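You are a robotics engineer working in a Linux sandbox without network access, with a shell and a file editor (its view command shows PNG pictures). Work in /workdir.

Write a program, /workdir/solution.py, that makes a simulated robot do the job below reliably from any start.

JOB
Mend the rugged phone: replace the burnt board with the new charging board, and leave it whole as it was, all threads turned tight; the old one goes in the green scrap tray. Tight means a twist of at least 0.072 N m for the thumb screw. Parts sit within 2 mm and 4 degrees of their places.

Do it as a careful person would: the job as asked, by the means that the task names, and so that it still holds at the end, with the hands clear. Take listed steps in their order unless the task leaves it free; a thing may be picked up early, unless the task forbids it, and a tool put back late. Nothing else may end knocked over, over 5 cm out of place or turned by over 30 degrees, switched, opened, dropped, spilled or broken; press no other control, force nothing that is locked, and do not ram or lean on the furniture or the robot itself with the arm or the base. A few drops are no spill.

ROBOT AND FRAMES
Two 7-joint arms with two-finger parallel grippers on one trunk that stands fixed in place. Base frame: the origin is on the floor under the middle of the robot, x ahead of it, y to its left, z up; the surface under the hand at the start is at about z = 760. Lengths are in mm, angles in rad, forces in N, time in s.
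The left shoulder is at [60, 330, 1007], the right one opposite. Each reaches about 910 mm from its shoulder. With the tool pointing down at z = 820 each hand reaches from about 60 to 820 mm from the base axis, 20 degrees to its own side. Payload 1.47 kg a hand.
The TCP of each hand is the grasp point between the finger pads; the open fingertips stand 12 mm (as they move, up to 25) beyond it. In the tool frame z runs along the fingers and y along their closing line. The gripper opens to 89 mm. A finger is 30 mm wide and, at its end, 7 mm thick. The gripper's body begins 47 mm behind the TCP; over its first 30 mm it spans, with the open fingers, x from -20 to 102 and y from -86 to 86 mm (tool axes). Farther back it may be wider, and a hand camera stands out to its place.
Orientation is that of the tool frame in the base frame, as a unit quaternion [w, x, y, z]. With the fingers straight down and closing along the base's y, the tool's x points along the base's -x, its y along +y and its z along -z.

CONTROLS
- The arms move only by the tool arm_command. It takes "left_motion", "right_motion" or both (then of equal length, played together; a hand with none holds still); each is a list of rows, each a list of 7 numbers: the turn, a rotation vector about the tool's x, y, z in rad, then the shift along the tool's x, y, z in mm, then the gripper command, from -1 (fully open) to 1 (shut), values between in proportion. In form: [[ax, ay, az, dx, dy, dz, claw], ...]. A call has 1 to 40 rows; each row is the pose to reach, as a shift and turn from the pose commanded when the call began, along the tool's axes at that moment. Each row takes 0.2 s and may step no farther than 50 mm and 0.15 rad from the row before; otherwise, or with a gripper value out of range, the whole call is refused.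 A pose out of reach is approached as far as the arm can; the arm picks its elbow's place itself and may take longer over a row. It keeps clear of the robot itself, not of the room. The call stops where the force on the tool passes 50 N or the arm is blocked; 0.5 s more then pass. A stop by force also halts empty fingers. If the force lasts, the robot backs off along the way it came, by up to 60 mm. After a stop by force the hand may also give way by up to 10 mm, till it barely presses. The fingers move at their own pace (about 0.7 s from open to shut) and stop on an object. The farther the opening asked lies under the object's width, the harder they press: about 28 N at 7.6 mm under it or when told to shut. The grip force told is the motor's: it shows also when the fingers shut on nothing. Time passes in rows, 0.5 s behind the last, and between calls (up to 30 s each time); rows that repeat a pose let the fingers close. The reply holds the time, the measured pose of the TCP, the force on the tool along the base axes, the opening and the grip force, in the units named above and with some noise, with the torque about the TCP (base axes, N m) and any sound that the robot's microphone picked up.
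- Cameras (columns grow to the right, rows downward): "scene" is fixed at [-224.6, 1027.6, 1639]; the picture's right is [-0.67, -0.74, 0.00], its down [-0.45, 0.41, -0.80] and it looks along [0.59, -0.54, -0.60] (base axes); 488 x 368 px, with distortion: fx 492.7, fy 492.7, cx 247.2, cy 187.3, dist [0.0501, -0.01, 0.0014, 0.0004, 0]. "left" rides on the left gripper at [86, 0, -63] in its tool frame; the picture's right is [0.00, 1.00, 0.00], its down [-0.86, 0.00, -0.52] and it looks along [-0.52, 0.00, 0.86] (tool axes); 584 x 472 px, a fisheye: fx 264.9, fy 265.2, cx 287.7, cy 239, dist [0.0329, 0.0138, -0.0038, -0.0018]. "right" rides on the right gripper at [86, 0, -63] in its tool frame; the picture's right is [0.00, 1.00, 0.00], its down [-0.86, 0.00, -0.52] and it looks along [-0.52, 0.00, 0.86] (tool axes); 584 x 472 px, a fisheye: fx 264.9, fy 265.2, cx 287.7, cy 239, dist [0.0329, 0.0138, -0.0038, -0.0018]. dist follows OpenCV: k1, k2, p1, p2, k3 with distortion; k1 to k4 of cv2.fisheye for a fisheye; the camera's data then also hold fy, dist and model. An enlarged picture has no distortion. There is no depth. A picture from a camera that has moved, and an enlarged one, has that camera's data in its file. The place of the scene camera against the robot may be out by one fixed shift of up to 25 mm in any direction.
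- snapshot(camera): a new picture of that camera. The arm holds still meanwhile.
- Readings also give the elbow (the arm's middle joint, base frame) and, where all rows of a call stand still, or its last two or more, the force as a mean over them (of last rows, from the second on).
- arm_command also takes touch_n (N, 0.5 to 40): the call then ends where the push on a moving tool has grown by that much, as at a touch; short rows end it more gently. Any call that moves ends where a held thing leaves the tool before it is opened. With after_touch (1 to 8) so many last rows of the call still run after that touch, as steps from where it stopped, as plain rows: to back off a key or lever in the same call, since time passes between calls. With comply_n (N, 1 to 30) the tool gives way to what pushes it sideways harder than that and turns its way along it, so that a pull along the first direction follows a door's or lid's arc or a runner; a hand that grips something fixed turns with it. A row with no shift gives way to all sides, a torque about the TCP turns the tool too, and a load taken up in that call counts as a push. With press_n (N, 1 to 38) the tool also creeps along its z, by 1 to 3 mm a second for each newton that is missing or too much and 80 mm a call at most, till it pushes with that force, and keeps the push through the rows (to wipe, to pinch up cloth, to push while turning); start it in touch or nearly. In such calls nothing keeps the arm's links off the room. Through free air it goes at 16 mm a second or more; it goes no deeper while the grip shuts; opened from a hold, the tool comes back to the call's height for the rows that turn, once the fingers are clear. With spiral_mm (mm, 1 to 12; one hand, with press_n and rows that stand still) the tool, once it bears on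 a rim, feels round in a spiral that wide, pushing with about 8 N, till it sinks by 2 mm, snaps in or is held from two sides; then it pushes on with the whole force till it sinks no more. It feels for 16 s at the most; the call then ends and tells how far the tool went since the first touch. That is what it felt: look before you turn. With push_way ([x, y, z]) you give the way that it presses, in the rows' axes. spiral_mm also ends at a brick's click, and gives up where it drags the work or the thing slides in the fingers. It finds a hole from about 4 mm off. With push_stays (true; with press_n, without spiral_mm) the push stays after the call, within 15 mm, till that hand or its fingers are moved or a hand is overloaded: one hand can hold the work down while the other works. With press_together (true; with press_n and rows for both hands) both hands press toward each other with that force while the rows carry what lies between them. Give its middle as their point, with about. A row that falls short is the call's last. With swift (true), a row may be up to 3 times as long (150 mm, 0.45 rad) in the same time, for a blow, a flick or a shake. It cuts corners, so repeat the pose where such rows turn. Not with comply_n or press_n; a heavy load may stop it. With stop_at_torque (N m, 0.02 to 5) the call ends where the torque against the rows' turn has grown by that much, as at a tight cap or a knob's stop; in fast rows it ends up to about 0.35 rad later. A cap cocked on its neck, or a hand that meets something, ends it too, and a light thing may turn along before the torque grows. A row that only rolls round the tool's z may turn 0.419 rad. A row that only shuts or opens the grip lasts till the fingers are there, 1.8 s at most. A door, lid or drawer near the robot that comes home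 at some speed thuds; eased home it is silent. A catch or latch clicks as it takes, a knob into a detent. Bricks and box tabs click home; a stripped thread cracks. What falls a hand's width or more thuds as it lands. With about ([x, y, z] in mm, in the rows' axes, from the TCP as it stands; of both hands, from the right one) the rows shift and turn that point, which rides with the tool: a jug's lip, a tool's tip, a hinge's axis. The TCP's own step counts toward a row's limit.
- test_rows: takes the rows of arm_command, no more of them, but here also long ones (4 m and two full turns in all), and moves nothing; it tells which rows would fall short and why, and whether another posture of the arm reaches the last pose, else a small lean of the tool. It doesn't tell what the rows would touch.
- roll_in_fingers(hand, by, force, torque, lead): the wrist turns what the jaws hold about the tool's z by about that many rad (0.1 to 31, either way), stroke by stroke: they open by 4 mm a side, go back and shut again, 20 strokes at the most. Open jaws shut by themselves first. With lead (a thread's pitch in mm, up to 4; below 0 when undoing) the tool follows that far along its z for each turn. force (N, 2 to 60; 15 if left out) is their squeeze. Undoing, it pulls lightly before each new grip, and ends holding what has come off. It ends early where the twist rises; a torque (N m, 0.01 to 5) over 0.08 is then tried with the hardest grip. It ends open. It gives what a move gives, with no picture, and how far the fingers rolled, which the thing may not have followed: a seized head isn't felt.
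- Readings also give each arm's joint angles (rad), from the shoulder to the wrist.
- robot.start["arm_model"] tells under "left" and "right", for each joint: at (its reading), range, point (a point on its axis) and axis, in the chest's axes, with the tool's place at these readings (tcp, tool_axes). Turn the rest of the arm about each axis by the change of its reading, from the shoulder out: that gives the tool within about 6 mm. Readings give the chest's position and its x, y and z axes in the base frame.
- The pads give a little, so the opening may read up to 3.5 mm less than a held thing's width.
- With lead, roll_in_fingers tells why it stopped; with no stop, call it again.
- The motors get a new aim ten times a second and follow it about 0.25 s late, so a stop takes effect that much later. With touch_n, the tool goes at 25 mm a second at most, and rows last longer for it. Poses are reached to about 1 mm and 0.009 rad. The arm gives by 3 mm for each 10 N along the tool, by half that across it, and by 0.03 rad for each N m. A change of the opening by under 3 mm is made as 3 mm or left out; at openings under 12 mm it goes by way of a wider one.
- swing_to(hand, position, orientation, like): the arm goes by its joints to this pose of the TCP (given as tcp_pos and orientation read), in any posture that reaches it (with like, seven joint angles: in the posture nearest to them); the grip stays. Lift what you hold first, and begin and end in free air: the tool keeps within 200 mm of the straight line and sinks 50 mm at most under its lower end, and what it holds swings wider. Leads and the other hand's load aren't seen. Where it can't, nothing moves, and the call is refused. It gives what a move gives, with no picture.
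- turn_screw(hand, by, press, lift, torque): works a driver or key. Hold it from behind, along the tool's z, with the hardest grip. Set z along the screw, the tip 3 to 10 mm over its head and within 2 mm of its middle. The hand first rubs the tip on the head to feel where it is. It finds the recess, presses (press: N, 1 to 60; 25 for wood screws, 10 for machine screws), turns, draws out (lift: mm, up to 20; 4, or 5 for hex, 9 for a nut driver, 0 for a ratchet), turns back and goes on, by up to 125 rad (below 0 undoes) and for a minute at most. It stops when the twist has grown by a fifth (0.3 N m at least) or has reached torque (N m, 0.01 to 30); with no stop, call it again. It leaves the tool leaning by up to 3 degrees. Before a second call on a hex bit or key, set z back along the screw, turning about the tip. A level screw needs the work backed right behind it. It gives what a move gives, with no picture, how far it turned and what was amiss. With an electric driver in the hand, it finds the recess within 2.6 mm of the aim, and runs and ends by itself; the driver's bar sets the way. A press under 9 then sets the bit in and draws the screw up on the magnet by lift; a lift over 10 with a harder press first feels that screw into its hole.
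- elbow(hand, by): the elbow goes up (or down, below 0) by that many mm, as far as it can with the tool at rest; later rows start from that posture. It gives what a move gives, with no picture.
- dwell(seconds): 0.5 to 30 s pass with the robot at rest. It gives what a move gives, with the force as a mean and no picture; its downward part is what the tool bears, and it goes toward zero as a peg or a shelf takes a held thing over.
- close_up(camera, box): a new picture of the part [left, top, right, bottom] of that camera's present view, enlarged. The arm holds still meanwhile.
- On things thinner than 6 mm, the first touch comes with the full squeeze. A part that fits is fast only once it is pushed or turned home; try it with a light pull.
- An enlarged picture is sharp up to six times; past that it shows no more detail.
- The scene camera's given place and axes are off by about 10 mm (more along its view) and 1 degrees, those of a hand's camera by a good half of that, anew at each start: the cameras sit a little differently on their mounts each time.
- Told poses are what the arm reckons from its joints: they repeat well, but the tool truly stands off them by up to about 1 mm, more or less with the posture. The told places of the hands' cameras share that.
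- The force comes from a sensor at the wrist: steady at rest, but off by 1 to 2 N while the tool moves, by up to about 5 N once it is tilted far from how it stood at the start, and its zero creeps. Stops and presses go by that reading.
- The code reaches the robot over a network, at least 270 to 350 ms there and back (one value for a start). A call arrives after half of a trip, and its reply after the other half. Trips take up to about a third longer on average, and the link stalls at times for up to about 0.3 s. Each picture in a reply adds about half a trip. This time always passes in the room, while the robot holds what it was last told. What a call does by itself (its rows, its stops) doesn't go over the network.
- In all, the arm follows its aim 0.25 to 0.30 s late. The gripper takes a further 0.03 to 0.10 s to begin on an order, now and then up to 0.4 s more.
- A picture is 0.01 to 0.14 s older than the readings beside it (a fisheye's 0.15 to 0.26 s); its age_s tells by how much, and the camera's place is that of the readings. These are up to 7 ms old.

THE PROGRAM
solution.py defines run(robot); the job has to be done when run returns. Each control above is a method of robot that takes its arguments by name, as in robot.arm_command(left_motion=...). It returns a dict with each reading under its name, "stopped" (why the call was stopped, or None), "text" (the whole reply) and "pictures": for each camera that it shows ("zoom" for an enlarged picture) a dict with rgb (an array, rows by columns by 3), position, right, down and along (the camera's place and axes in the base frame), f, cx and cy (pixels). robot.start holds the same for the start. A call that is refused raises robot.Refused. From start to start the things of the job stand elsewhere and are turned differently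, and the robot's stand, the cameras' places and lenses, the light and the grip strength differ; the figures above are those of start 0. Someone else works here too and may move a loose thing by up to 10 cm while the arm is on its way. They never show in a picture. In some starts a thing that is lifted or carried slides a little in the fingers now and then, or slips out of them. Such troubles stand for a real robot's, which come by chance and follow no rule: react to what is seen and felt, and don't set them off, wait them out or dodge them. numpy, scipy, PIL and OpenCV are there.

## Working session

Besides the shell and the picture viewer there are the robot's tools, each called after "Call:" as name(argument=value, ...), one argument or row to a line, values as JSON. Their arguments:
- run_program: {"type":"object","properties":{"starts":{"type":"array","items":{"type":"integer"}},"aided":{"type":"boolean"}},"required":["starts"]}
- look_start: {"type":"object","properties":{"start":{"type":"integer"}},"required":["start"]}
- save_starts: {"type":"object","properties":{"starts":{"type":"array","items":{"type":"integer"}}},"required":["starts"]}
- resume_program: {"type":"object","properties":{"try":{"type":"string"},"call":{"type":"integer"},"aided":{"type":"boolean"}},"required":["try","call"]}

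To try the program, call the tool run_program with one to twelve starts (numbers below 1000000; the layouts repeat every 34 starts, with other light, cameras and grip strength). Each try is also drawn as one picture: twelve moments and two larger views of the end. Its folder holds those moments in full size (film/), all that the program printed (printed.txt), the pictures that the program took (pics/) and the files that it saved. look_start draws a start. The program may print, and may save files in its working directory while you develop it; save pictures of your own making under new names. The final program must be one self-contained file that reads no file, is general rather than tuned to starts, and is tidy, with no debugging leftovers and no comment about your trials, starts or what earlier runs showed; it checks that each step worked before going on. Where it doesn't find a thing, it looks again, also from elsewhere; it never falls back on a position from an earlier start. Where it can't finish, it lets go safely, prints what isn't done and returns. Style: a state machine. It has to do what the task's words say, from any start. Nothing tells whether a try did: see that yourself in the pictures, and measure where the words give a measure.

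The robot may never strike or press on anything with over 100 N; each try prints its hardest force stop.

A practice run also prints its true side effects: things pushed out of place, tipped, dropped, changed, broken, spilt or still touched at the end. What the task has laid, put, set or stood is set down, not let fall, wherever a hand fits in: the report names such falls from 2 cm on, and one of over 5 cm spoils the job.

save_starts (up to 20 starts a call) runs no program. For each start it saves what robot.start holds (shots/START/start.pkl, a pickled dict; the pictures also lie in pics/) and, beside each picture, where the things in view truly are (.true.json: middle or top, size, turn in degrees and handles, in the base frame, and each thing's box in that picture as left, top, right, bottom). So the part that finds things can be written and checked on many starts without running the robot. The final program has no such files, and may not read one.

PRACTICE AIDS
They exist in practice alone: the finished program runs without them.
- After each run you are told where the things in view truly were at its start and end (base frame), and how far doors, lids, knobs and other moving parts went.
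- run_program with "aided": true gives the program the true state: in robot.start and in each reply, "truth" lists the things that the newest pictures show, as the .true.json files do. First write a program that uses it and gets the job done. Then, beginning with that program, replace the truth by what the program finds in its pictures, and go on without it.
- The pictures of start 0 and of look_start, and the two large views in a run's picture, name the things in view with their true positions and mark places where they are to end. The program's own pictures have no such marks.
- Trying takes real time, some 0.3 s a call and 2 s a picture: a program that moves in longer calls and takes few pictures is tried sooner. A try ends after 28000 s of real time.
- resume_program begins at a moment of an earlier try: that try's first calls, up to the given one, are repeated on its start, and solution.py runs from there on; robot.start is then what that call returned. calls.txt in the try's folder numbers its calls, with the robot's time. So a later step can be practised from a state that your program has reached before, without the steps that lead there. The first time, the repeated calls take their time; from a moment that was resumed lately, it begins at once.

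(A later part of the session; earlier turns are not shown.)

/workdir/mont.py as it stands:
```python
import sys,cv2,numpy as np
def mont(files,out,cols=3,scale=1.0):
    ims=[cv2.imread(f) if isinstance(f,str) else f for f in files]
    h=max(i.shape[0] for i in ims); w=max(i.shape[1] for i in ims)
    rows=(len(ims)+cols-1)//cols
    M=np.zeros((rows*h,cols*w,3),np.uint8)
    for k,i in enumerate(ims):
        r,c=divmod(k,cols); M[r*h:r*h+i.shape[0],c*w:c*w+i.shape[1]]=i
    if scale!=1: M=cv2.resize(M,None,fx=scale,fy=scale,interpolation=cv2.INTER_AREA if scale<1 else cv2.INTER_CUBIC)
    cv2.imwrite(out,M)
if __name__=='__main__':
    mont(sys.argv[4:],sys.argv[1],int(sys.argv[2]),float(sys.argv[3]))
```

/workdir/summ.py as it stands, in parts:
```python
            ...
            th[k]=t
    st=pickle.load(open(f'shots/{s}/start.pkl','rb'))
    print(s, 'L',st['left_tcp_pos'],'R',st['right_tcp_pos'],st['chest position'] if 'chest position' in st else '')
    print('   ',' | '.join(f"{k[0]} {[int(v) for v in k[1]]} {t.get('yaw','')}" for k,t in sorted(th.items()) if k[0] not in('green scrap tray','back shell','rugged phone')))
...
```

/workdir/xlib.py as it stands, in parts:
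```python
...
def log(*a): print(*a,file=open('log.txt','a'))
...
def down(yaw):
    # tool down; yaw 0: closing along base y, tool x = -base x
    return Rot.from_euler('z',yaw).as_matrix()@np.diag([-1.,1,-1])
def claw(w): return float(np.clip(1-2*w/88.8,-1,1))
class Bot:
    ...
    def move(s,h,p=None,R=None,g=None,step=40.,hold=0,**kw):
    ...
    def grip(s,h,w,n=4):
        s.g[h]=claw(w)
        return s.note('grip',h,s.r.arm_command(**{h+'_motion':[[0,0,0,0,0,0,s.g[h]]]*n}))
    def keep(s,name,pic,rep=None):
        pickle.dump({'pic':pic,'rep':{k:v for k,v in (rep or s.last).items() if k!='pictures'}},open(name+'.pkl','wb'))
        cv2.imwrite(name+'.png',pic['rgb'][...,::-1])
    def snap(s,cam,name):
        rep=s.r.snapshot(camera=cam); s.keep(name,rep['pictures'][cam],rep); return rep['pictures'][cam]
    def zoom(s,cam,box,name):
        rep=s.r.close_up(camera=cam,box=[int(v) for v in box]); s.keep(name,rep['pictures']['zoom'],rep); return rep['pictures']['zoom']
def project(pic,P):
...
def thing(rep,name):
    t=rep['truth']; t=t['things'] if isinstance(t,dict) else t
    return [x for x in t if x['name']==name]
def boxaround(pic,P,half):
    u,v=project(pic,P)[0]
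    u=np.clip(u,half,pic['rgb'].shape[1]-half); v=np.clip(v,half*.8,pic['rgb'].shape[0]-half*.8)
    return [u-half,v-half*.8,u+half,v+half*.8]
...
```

View /workdir/v/a.png

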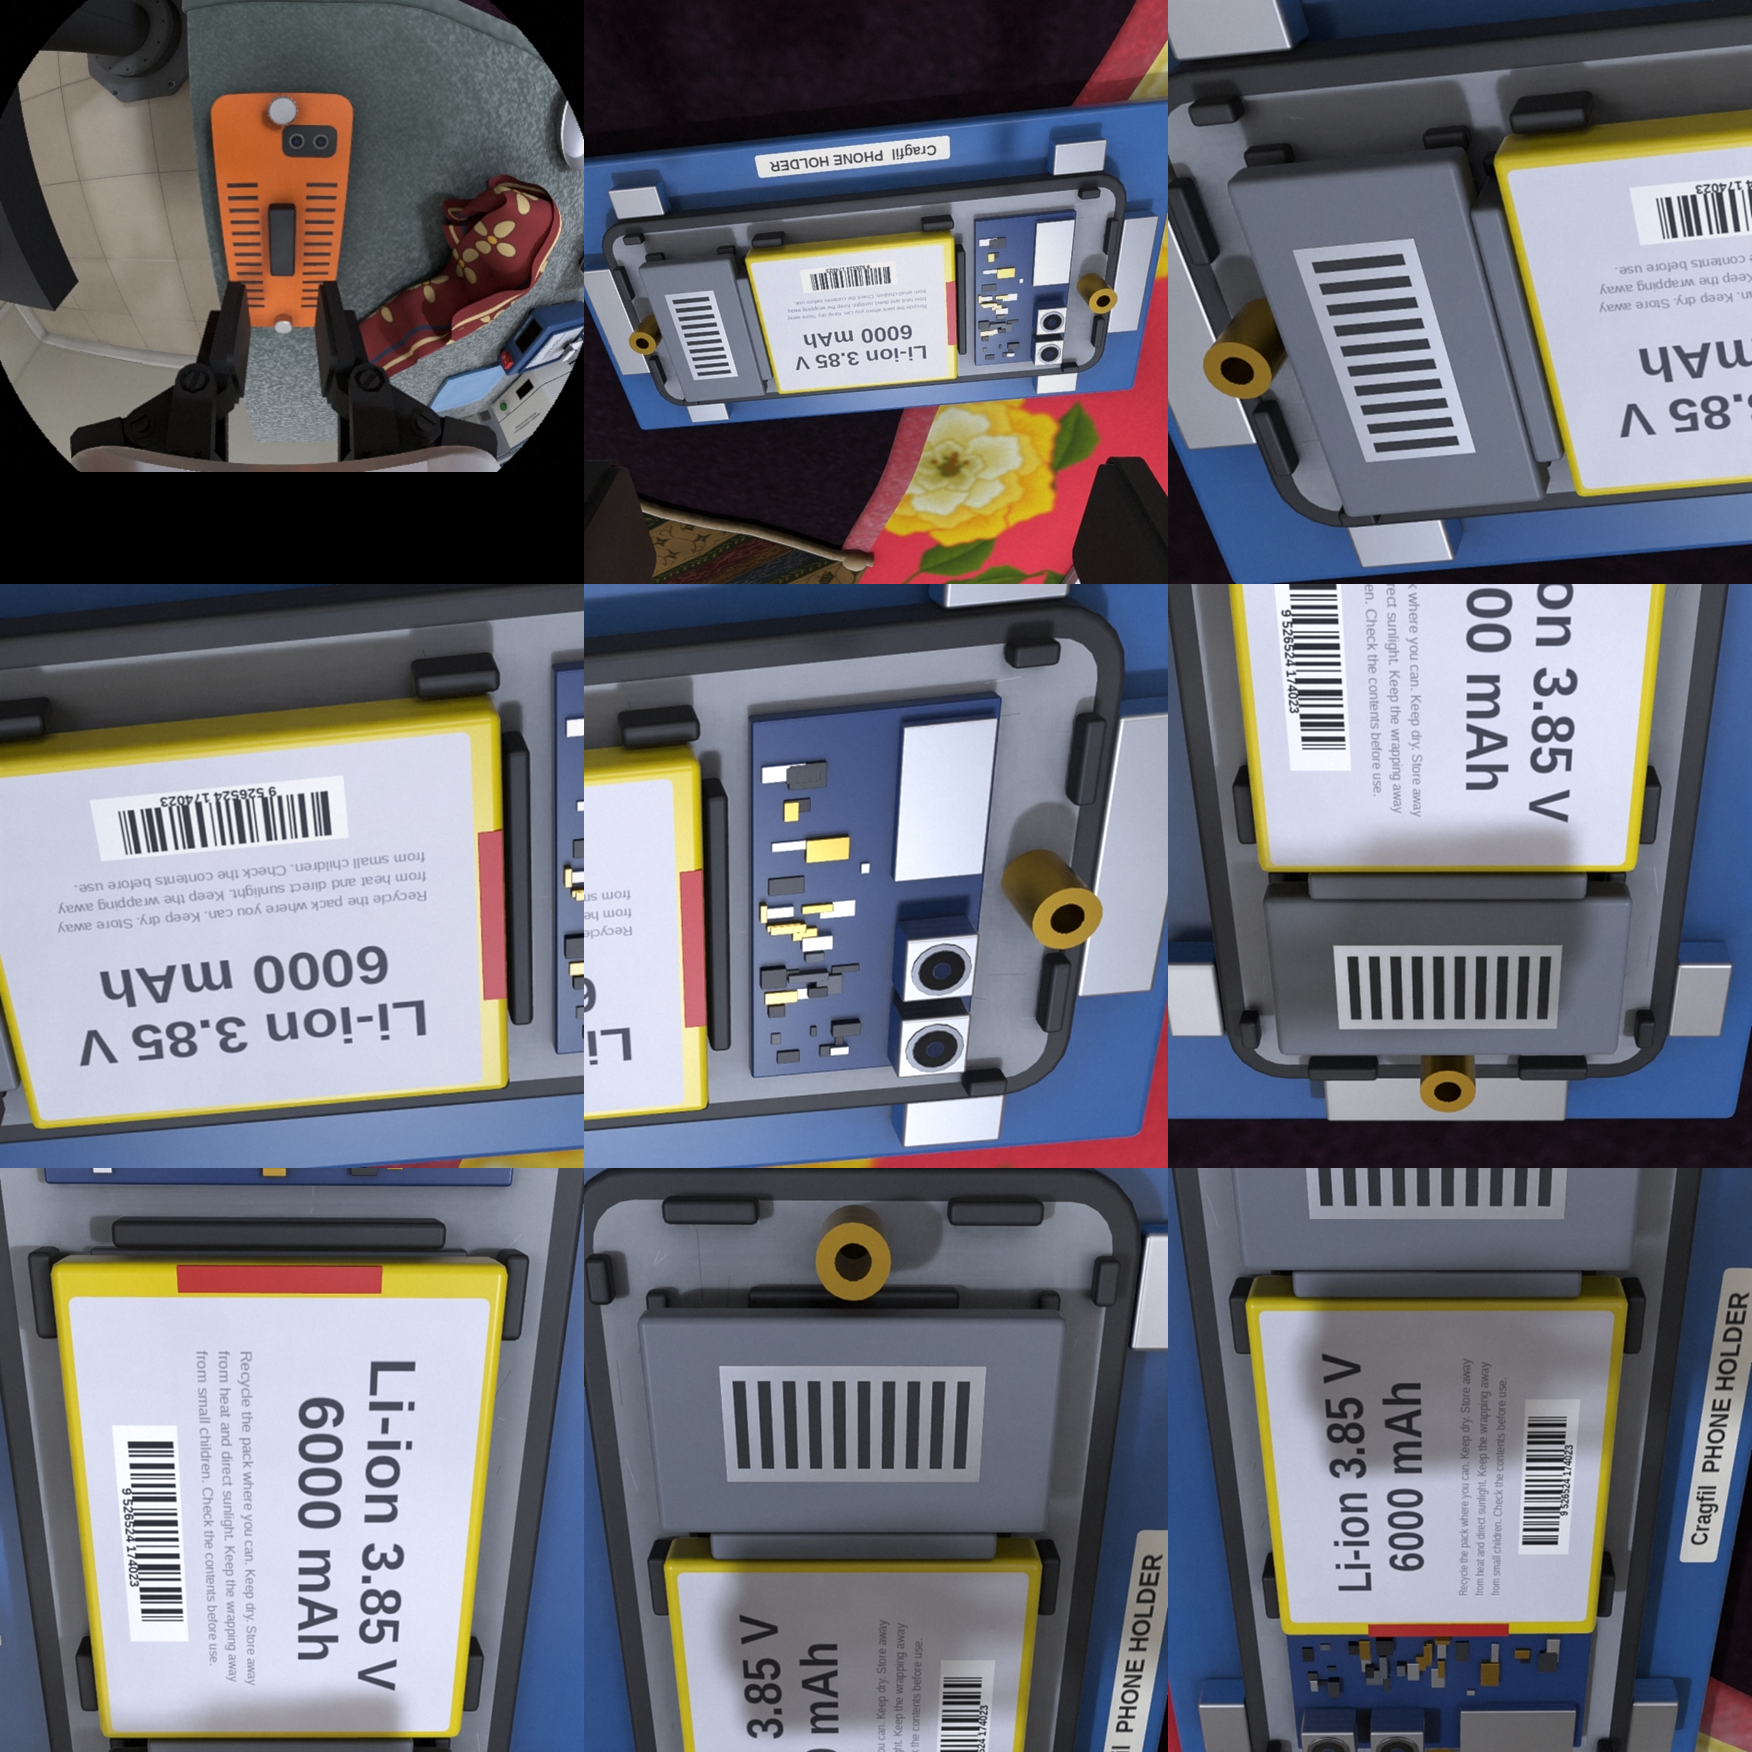

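```bash
cd /workdir
cat > x6.py <<'E'
def run(robot):
    b=Bot(robot); h='right'
    c=np.array([541,-2,0.]); yaw=np.radians(-64)
    ax=np.array([np.cos(yaw),np.sin(yaw),0]); Z=np.array([0,0,1.])
    def park(xy,z,w):
        b.move(h,[*xy,850],down(-np.pi/2))
        b.move(h,[*xy,z+6])
        b.move(h,[*xy,z-6],step=1.5,touch_n=3)
        b.grip(h,w,1)
        b.move(h,[*xy,860])
    def near(names=None):
        rep=robot.snapshot(camera=h)
        for t in rep['truth']:
            if t['name'] in ('burnt board','speaker box','thick battery') or 'board' in t['name']: log(t)
    def views(tag,u):
        b.move(h,c+(u-15)*ax+858*Z,down(yaw),g=-1)
        p=b.snap(h,tag+'1'); b.zoom(h,boxaround(p,c+u*ax+785*Z,75),tag+'1z')
        near()
    park((470,-350),802,30)
    b.move(h,c+3.6*ax+850*Z,down(yaw),g=claw(64))
    b.move(h,c+3.6*ax+(785.5+22.4)*Z,step=10,touch_n=5)
    b.grip(h,40,1)
    b.snap(h,'bat_held')
    b.move(h,c+3.6*ax+815*Z,step=3,hold=2)
    b.move(h,c+3.6*ax+850*Z)
    b.snap(h,'bat_up')
    park((470,-190),784,66)
    b.snap(h,'bat_parked')
    views('spk',45)
    b.move(h,c+56*ax+850*Z,down(yaw),g=claw(64))
    b.move(h,c+56*ax+(787+22.4)*Z,step=10,touch_n=5)
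    b.grip(h,40,1)
    b.move(h,c+56*ax+817*Z,step=3,hold=2)
    b.move(h,c+56*ax+850*Z)
    b.snap(h,'spk_up')
    park((560,-210),788,66)
    p=b.snap(h,'spk_parked'); b.zoom(h,boxaround(p,[560,-210,770],60),'spk_parked_z')
    views('brd',52)
    b.move(h,c+56*ax+858*Z,down(yaw+np.pi/2-0.1))
    p=b.snap(h,'brd2'); b.zoom(h,boxaround(p,c+52*ax+785*Z,70),'brd2z')
    b.move(h,c+60*ax+858*Z,down(yaw-np.pi/2))
    p=b.snap(h,'brd3'); b.zoom(h,boxaround(p,c+52*ax+785*Z,70),'brd3z')
    b.move(h,c+60*ax+858*Z,down(yaw-np.pi))
    p=b.snap(h,'brd4'); b.zoom(h,boxaround(p,c+52*ax+785*Z,70),'brd4z')
E
cat xlib.py x6.py > solution.py
```

```text
(no output)
```

Call:
resume_program(
  try="006_start0",
  call=68,
  aided=true,
)

```text
start 0: the program ran to its end; ended at 221 s after 48 calls; force stops 0; side effects: none; picture: runs/008_start0/film.png
truly, at the start (base frame, mm): phone holder middle [541.0, -2.0, 769.0], turned -64.0 degrees; rugged phone middle [541.0, -2.0, 783.0], turned -64.0 degrees; charging board middle [676.0, 279.0, 774.0], turned -82.0 degrees; back shell middle [541.0, -2.0, 794.0], turned -64.0 degrees; thumb screw middle [507.0, 67.0, 797.0], turned -64.0 degrees; thumb screw middle [575.0, -71.0, 797.0], turned -64.0 degrees; green scrap tray top [490.0, 213.0, 764.0], turned -95.0 degrees; scrap tray middle [490.0, 213.0, 772.0], turned -95.0 degrees; red cloth middle [609.0, -368.0, 786.0], its own corners [[618.0, -289.0, 762.0], [630.0, -373.0, 775.0], [559.0, -437.0, 760.0], [539.0, -471.0, 812.0]], 22% lying open; screw dish middle [715.0, -225.0, 767.0], turned -90.0 degrees; spare part tray middle [675.0, 243.0, 767.0], turned -82.0 degrees
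truly, at the end (base frame, mm): phone holder middle [541.0, -2.0, 769.0], turned -64.0 degrees; rugged phone middle [541.0, -2.0, 783.0], turned -64.0 degrees; charging board middle [676.0, 279.0, 774.0], turned -82.0 degrees; speaker box middle [560.0, -203.0, 764.0], turned -90.0 degrees; thick battery middle [470.0, -189.0, 764.0], turned -90.0 degrees; back shell middle [471.0, -351.0, 773.0], turned -90.0 degrees; thumb screw middle [471.0, -274.0, 776.0], turned 37.0 degrees; burnt board middle [565.0, -53.0, 784.0], turned -64.0 degrees; green scrap tray top [490.0, 213.0, 764.0], turned -95.0 degrees; screw dish middle [715.0, -225.0, 767.0], turned -90.0 degrees; scrap tray middle [490.0, 213.0, 772.0], turned -95.0 degrees; red cloth middle [609.0, -368.0, 786.0], its own corners [[618.0, -289.0, 762.0], [630.0, -373.0, 775.0], [559.0, -437.0, 760.0], [539.0, -471.0, 812.0]], 22% lying open; spare part tray middle [675.0, 243.0, 767.0], turned -82.0 degrees; wallet flap middle [939.0, 45.0, 773.0], turned to 0.0 degrees (shut 178.0, open 0.0); bit wallet middle [945.0, 148.0, 778.0], turned -93.0 degrees; warming plate middle [930.0, -310.0, 795.0], turned -88.0 degrees
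truly, parts that move: wallet flap turns from 178 (shut) to 0 (open) degrees: 0 at the start, 0 to 0 on the way, 0 at the end; charger switch turns from -12 (shut) to 12 (open) degrees: -12 at the start, -12 to -12 on the way, -12 at the end; temperature dial turns from 0 (shut) to 120 (open) degrees: 0 at the start, 0 to 0 on the way, 0 at the end; warming plate switch turns from -12 (shut) to 12 (open) degrees: -12 at the start, -12 to -12 on the way, -12 at the end
```

```bash
cd /workdir/runs/008_start0; grep -E "name|grip|stopped" log.txt | cut -c1-170;  python3 ../../mont.py ../../v/a.png 3 1 bat_up.png spk1z.png spk_up.png spk_parked_z.png brd1z.png brd2z.png brd3z.png brd4z.png bat_parked.png
```

```text
move[ 470. -350.  796.] right t 156.6 [470.9, -350.9, 802.0] F [-0.3, -0.1, 0.1] M [0.03, -0.05, 0.0] w 15.9 27.9 stop: stopped in row 6 (right hand): the force on the to
grip right t 158.0 [470.9, -350.8, 802.0] F [-0.2, 0.0, 0.2] M [-0.01, -0.04, 0.0] w 30.0 0.0 stop: None {}
grip right t 166.4 [543.0, -5.9, 807.6] F [-0.3, -0.3, 0.3] M [0.05, -0.03, 0.01] w 54.0 27.9 stop: None {}
move[ 470. -190.  778.] right t 176.2 [470.5, -190.4, 784.1] F [-0.3, -0.1, 0.3] M [0.02, -0.01, 0.01] w 54.0 27.9 stop: stopped in row 6 (right hand): the force on the t
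grip right t 177.4 [470.5, -190.4, 784.1] F [-0.2, -0.1, 0.3] M [0.01, -0.04, 0.0] w 66.4 0.0 stop: None {}
{'name': 'charging board', 'centre': [676.0, 279.0, 774.0], 'size': [24.0, 48.0, 6.0], 'yaw': -82.0, 'tilt': 0, 'foot_top_z': [771.0, 777.0]}
{'name': 'speaker box', 'centre': [561.0, -46.0, 787.0], 'size': [44.0, 54.0, 12.0], 'yaw': -64.0, 'tilt': 0, 'foot_top_z': [781.0, 793.0]}
{'name': 'thick battery', 'centre': [470.0, -189.0, 764.0], 'size': [65.0, 54.0, 9.0], 'yaw': -90.0, 'tilt': 0, 'foot_top_z': [760.0, 769.0]}
{'name': 'burnt board', 'centre': [565.0, -53.0, 784.0], 'size': [24.0, 48.0, 6.0], 'yaw': -64.0, 'tilt': 0, 'foot_top_z': [781.0, 787.0]}
grip right t 188.6 [565.8, -53.0, 809.1] F [-0.3, -0.1, 0.4] M [0.01, -0.06, 0.0] w 54.0 27.9 stop: None {}
move[ 560. -210.  782.] right t 197.5 [560.4, -211.0, 788.0] F [-0.4, 0.1, 0.5] M [-0.01, -0.06, 0.0] w 54.0 27.7 stop: stopped in row 6 (right hand): the force on the to
grip right t 198.8 [560.5, -210.9, 788.0] F [-0.4, 0.0, 0.2] M [0.0, -0.07, 0.0] w 65.9 0.0 stop: None {}
{'name': 'charging board', 'centre': [676.0, 279.0, 774.0], 'size': [24.0, 48.0, 6.0], 'yaw': -82.0, 'tilt': 0, 'foot_top_z': [771.0, 777.0]}
{'name': 'speaker box', 'centre': [560.0, -203.0, 764.0], 'size': [44.0, 54.0, 12.0], 'yaw': -90.0, 'tilt': 12, 'foot_top_z': [754.0, 774.0]}
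{'name': 'thick battery', 'centre': [470.0, -189.0, 764.0], 'size': [65.0, 54.0, 9.0], 'yaw': -90.0, 'tilt': 0, 'foot_top_z': [760.0, 769.0]}
{'name': 'burnt board', 'centre': [565.0, -53.0, 784.0], 'size': [24.0, 48.0, 6.0], 'yaw': -64.0, 'tilt': 0, 'foot_top_z': [781.0, 787.0]}
```

View /workdir/v/a.png

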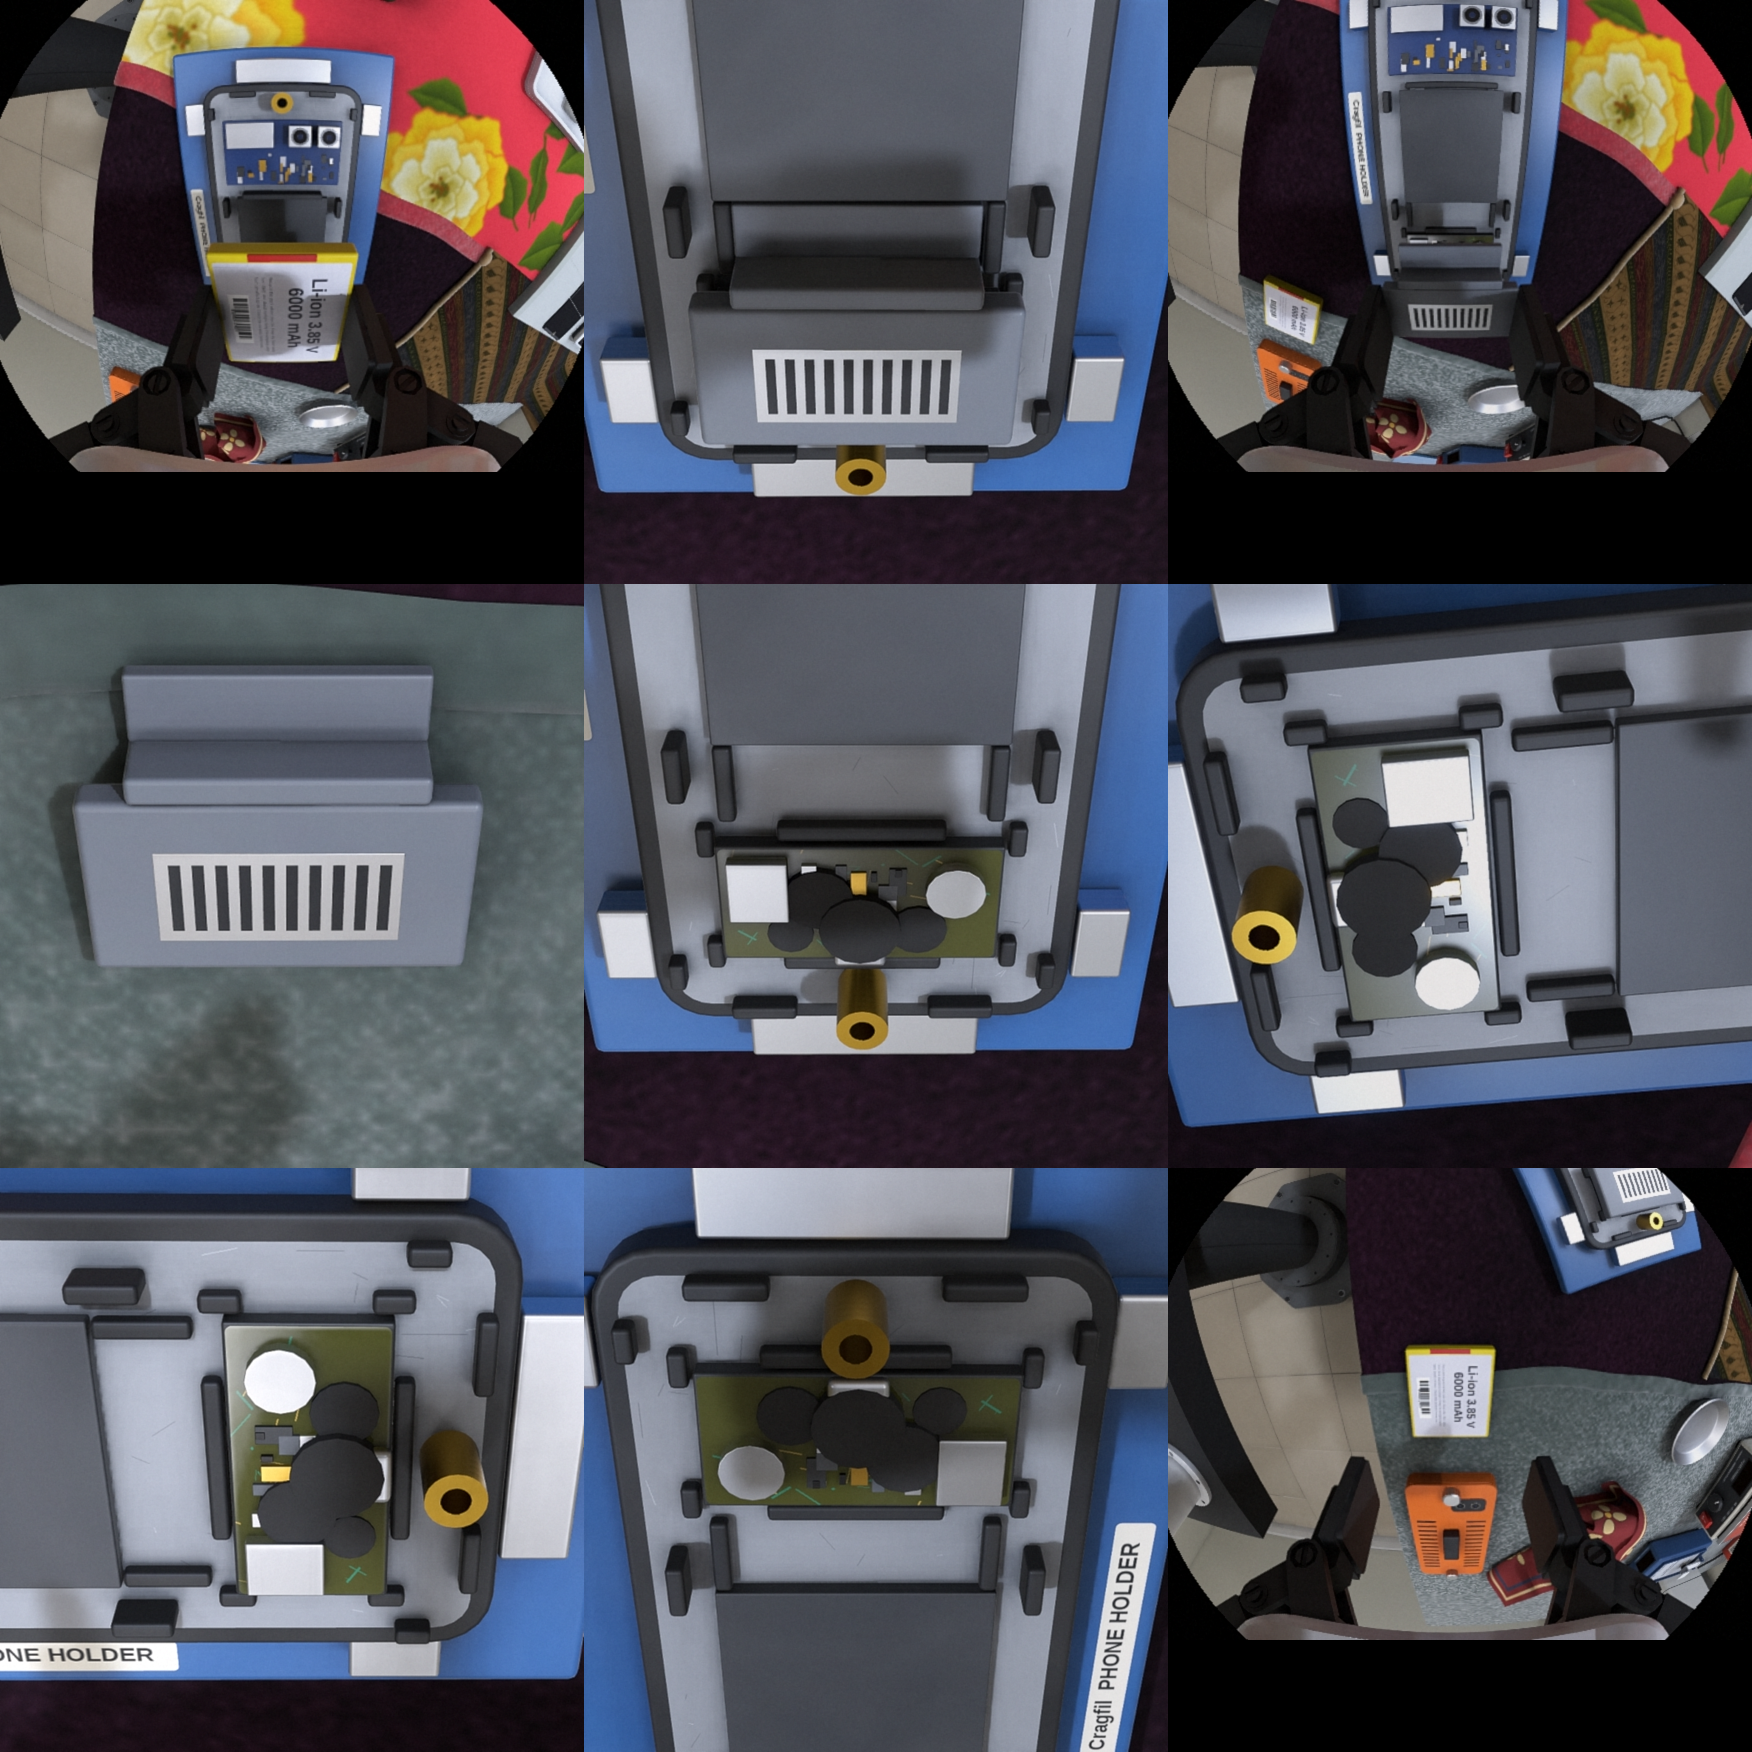

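```bash
cd /workdir
python3 - <<'E'
import pickle,json,glob,numpy as np
for n in ['brd1','brd1z','brd2','brd2z']:
    d=pickle.load(open(f'runs/008_start0/{n}.pkl','rb'))
    print({k:(v if k!='rgb' else v.shape) for k,v in d['pic'].items()})
for s in range(34):
    for f in glob.glob(f'shots/{s}/pics/*.true.json'):
        for t in json.load(open(f))['things']:
            if 'leaflet' in t['name']: print(s,t); break
E
cat > ortho_all.py <<'E'
from xlib import *
from mont import mont
import json,sys
def ortho(pic,x0,x1,y0,y1,z,res):
    xs=np.arange(x1,x0,-res); ys=np.arange(y1,y0,-res)
    X,Y=np.meshgrid(xs,ys,indexing='ij')
    uv=project(pic,np.c_[X.ravel(),Y.ravel(),np.full(X.size,z)]).astype(np.float32).reshape(*X.shape,2)
    return cv2.remap(pic['rgb'],uv[...,0],uv[...,1],cv2.INTER_CUBIC)
ims=[]
for s in map(int,sys.argv[1:]):
    st=pickle.load(open(f'shots/{s}/start.pkl','rb'))
    a=ortho(st['pictures']['right'],350,950,-650,450,760,2.); l=ortho(st['pictures']['left'],350,950,-650,450,760,2.)
    ym=(st['left_tcp_pos'][1]+st['right_tcp_pos'][1])/2; k=int((450-ym)/2)
    a[:,:k]=l[:,:k]; a=np.ascontiguousarray(a[...,::-1])
    for sh,col in((330,(255,0,0)),(-330,(0,255,255))):
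        cv2.circle(a,(int((450-sh)/2),int((950-60)/2)),int(712/2),col,1)
    cv2.putText(a,str(s),(5,20),0,.7,(255,255,255),2); ims.append(a)
mont(ims,'v/a.png',3)
E
python3 ortho_all.py 0 2 7 8 11 12 15 19 21 23 27 31 33 16 10
```

```text
{'position': array([519.8,  42.1, 921.5]), 'right': array([ 8.986e-01,  4.389e-01, -1.000e-04]), 'down': array([ 0.3749, -0.7676,  0.5197]), 'along': array([ 0.228 , -0.467 , -0.8543]), 'f': 264.9, 'cx': 287.7, 'cy': 239.0, 'fy': 265.2, 'dist': array([ 0.0329,  0.0138, -0.0038, -0.0018]), 'model': 'fisheye', 'age_s': 0.172, 'rgb': (472, 584, 3)}
{'position': array([519.8,  42. , 921.5]), 'right': array([ 8.988e-01,  4.384e-01, -1.000e-04]), 'down': array([ 0.3746, -0.768 ,  0.5195]), 'along': array([ 0.2277, -0.4669, -0.8545]), 'f': 976.3, 'cx': 294.6, 'cy': 200.7, 'age_s': 0.163, 'rgb': (584, 584, 3)}
{'position': array([485. , -83. , 921.8]), 'right': array([-3.471e-01,  9.378e-01,  2.000e-04]), 'down': array([0.8026, 0.2969, 0.5174]), 'along': array([ 0.4852,  0.1797, -0.8558]), 'f': 264.9, 'cx': 287.7, 'cy': 239.0, 'fy': 265.2, 'dist': array([ 0.0329,  0.0138, -0.0038, -0.0018]), 'model': 'fisheye', 'age_s': 0.186, 'rgb': (472, 584, 3)}
{'position': array([484.9, -82.9, 921.7]), 'right': array([-3.470e-01,  9.379e-01,  2.000e-04]), 'down': array([0.8028, 0.2968, 0.5171]), 'along': array([ 0.485 ,  0.1796, -0.856 ]), 'f': 1064.1, 'cx': 260.1, 'cy': 274.5, 'age_s': 0.189, 'rgb': (584, 584, 3)}
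6 {'name': 'rugged phone leaflet', 'centre': [620.0, 478.0, 893.0], 'size': [420.0, 193.0, 265.0], 'yaw': -99.0, 'tilt': 0, 'foot_top_z': [760.0, 1025.0], 'box': [267, 112, 418, 243]}
6 {'name': 'rugged phone leaflet', 'centre': [620.0, 478.0, 893.0], 'size': [420.0, 193.0, 265.0], 'yaw': -99.0, 'tilt': 0, 'foot_top_z': [760.0, 1025.0], 'box': [450, 236, 600, 408]}
6 {'name': 'rugged phone leaflet', 'centre': [620.0, 478.0, 893.0], 'size': [420.0, 193.0, 265.0], 'yaw': -99.0, 'tilt': 0, 'foot_top_z': [760.0, 1025.0], 'box': [335, 206, 604, 486]}
17 {'name': 'rugged phone leaflet', 'centre': [706.0, 390.0, 893.0], 'size': [420.0, 193.0, 265.0], 'yaw': -93.0, 'tilt': 0, 'foot_top_z': [760.0, 1025.0], 'box': [-2, 78, 226, 378]}
17 {'name': 'rugged phone leaflet', 'centre': [706.0, 390.0, 893.0], 'size': [420.0, 193.0, 265.0], 'yaw': -93.0, 'tilt': 0, 'foot_top_z': [760.0, 1025.0], 'box': [401, 266, 589, 436]}
17 {'name': 'rugged phone leaflet', 'centre': [706.0, 390.0, 893.0], 'size': [420.0, 193.0, 265.0], 'yaw': -93.0, 'tilt': 0, 'foot_top_z': [760.0, 1025.0], 'box': [325, 227, 593, 450]}
18 {'name': 'rugged phone leaflet', 'centre': [678.0, 433.0, 893.0], 'size': [420.0, 193.0, 265.0], 'yaw': -81.0, 'tilt': 0, 'foot_top_z': [760.0, 1025.0], 'box': [77, 5, 255, 181]}
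18 {'name': 'rugged phone leaflet', 'centre': [678.0, 433.0, 893.0], 'size': [420.0, 193.0, 265.0], 'yaw': -81.0, 'tilt': 0, 'foot_top_z': [760.0, 1025.0], 'box': [512, 192, 603, 361]}
18 {'name': 'rugged phone leaflet', 'centre': [678.0, 433.0, 893.0], 'size': [420.0, 193.0, 265.0], 'yaw': -81.0, 'tilt': 0, 'foot_top_z': [760.0, 1025.0], 'box': [328, 234, 604, 464]}
28 {'name': 'rugged phone leaflet', 'centre': [629.0, 456.0, 893.0], 'size': [420.0, 193.0, 265.0], 'yaw': -91.0, 'tilt': 0, 'foot_top_z': [760.0, 1025.0], 'box': [-1, 127, 269, 365]}
28 {'name': 'rugged phone leaflet', 'centre': [629.0, 456.0, 893.0], 'size': [420.0, 193.0, 265.0], 'yaw': -91.0, 'tilt': 0, 'foot_top_z': [760.0, 1025.0], 'box': [464, 232, 604, 413]}
28 {'name': 'rugged phone leaflet', 'centre': [629.0, 456.0, 893.0], 'size': [420.0, 193.0, 265.0], 'yaw': -91.0, 'tilt': 0, 'foot_top_z': [760.0, 1025.0], 'box': [343, 230, 604, 489]}
29 {'name': 'rugged phone leaflet', 'centre': [640.0, 471.0, 893.0], 'size': [420.0, 193.0, 265.0], 'yaw': -85.0, 'tilt': 0, 'foot_top_z': [760.0, 1025.0], 'box': [-2, 104, 216, 378]}
29 {'name': 'rugged phone leaflet', 'centre': [640.0, 471.0, 893.0], 'size': [420.0, 193.0, 265.0], 'yaw': -85.0, 'tilt': 0, 'foot_top_z': [760.0, 1025.0], 'box': [433, 238, 603, 415]}
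29 {'name': 'rugged phone leaflet', 'centre': [640.0, 471.0, 893.0], 'size': [420.0, 193.0, 265.0], 'yaw': -85.0, 'tilt': 0, 'foot_top_z': [760.0, 1025.0], 'box': [334, 229, 604, 464]}
30 {'name': 'rugged phone leaflet', 'centre': [590.0, 482.0, 893.0], 'size': [420.0, 193.0, 265.0], 'yaw': -84.0, 'tilt': 0, 'foot_top_z': [760.0, 1025.0], 'box': [56, 108, 240, 318]}
30 {'name': 'rugged phone leaflet', 'centre': [590.0, 482.0, 893.0], 'size': [420.0, 193.0, 265.0], 'yaw': -84.0, 'tilt': 0, 'foot_top_z': [760.0, 1025.0], 'box': [477, 223, 604, 437]}
30 {'name': 'rugged phone leaflet', 'centre': [590.0, 482.0, 893.0], 'size': [420.0, 193.0, 265.0], 'yaw': -84.0, 'tilt': 0, 'foot_top_z': [760.0, 1025.0], 'box': [337, 193, 603, 455]}
```

View /workdir/v/a.png

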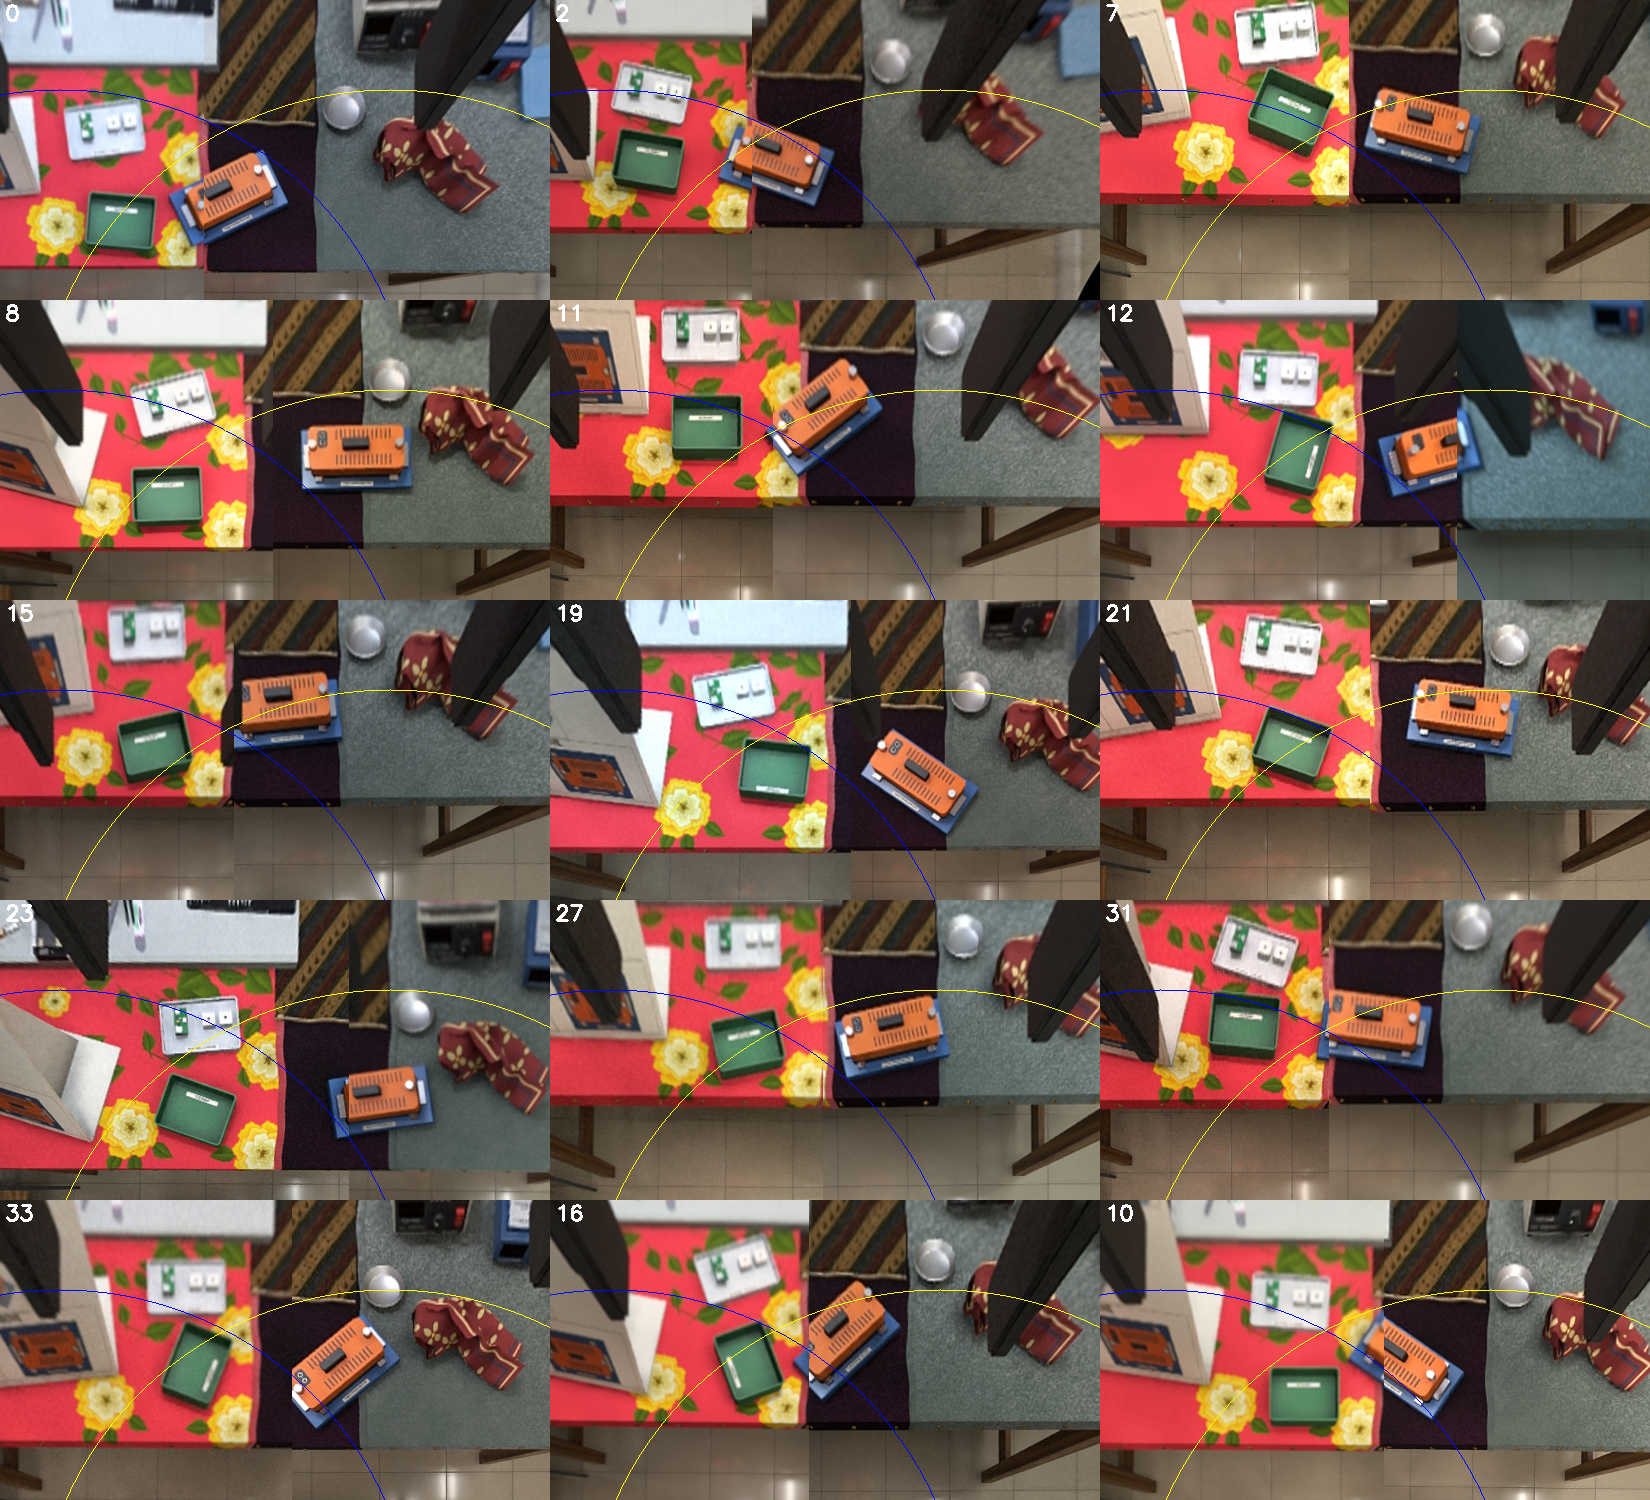

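```bash
cd /workdir
cat >> xlib.py <<'E'
SH={'left':np.array([60,330,1007.]),'right':np.array([60,-330,1007.])}
def stretch(h,p,R):
    d=SH[h]-(p-246.7*R[:,2]); a=d@R[:,2]
    return np.hypot(a,np.linalg.norm(d-a*R[:,2])-76)
def pitched(yaw,t): return down(yaw)@Rot.from_euler('y',t).as_matrix()
def lookpose(T,R,D):
    cam=T-D*(R@np.array([-.5189,0,.8548])); return cam-R@np.array([86,0,-63.])
E
cat > x7.py <<'E'
def run(robot):
    b=Bot(robot); h='right'
    ph=thing(robot.start,'rugged phone')[0]; c=np.array([*ph['centre'][:2],795.])
    T={}
    def tr(cam):
        rep=robot.snapshot(camera=cam)
        for t in rep['truth']: T[t['name']+str(round(t.get('centre',[0,0])[1]/30))]=t
        return rep['pictures'][cam]
    for i,(yaw,D,off) in enumerate([(0,200,(-30,0)),(-90,150,(0,0)),(-180,175,(-35,-30))]):
        R=down(np.radians(yaw)); p=lookpose(c,R,D)+[*off,0]
        b.move(h,p,R)
        pic=tr(h); b.keep(f'r{i}',pic)
        uv=project(pic,c)[0]; half=95*265/D
        b.zoom(h,boxaround(pic,c,half),f'r{i}z')
    R=down(0); b.move(h,[c[0]-110,c[1]-250,1000],R); b.keep('rs',tr(h))
    h='left'
    d=c-SH[h]; yaw=np.arctan2(d[1],d[0])
    for t in np.radians(np.arange(0,40,5)):
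        R=pitched(yaw,-t); p=lookpose(c,R,280)
        if stretch(h,p,R)<620: break
    log('tilt',t,R[:,2])
    b.move(h,p,R); pic=tr(h); b.keep('l0',pic); b.zoom(h,boxaround(pic,c,95),'l0z')
    bd=thing(robot.start,'charging board')[0]; B=np.array(bd['centre']); byaw=np.radians(bd['yaw']+90)
    b.move(h,[B[0]-270,B[1]-40,1050],down(0)); pic=tr(h); b.keep('ls',pic); b.zoom(h,boxaround(pic,B,50),'lsz')
    b.move(h,None,down(-1.6)); b.move(h,None,down(-3.14))
    for t in np.radians(np.arange(10,60,2.5)):
        R=pitched(byaw-np.pi,t)
        if stretch(h,B-20*R[:,2],R)<635: break
    log('tilt',np.degrees(t),R[:,2])
    b.move(h,[B[0]-230,B[1]-40,960],R,g=claw(50))
    b.move(h,B-90*R[:,2],R,touch_n=5)
    pic=tr(h); b.keep('lb',pic); b.zoom(h,boxaround(pic,B,60),'lbz')
    b.zoom('scene',boxaround(robot.start['pictures']['scene'],B,90),'sc')
    b.zoom('scene',boxaround(robot.start['pictures']['scene'],B,25),'sc2')
    pickle.dump(T,open('T.pkl','wb'))
E
python3 -c "
from xlib import *
print(pitched(0,-.5)[:,2],pitched(-np.pi,.5)[:,2])"
cat xlib.py x7.py > solution.py
```

```text
[ 0.47942554  0.         -0.87758256] [ 4.79425539e-01  5.87126951e-17 -8.77582562e-01]
```

```bash
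cd /workdir
python3 - <<'E'
s=open('/workdir/x7.py').read()
s=s.replace("R=pitched(yaw,-t); p=","R=pitched(yaw,-t)@Rot.from_euler('z',-.35).as_matrix(); p=")
s=s.replace("down(-1.6)); b.move(h,None,down(-3.14))","down(1.6)); b.move(h,None,down(3.14))")
open('/workdir/x7.py','w').write(s)
E
cat xlib.py x7.py > solution.py
```

```text
(no output)
```

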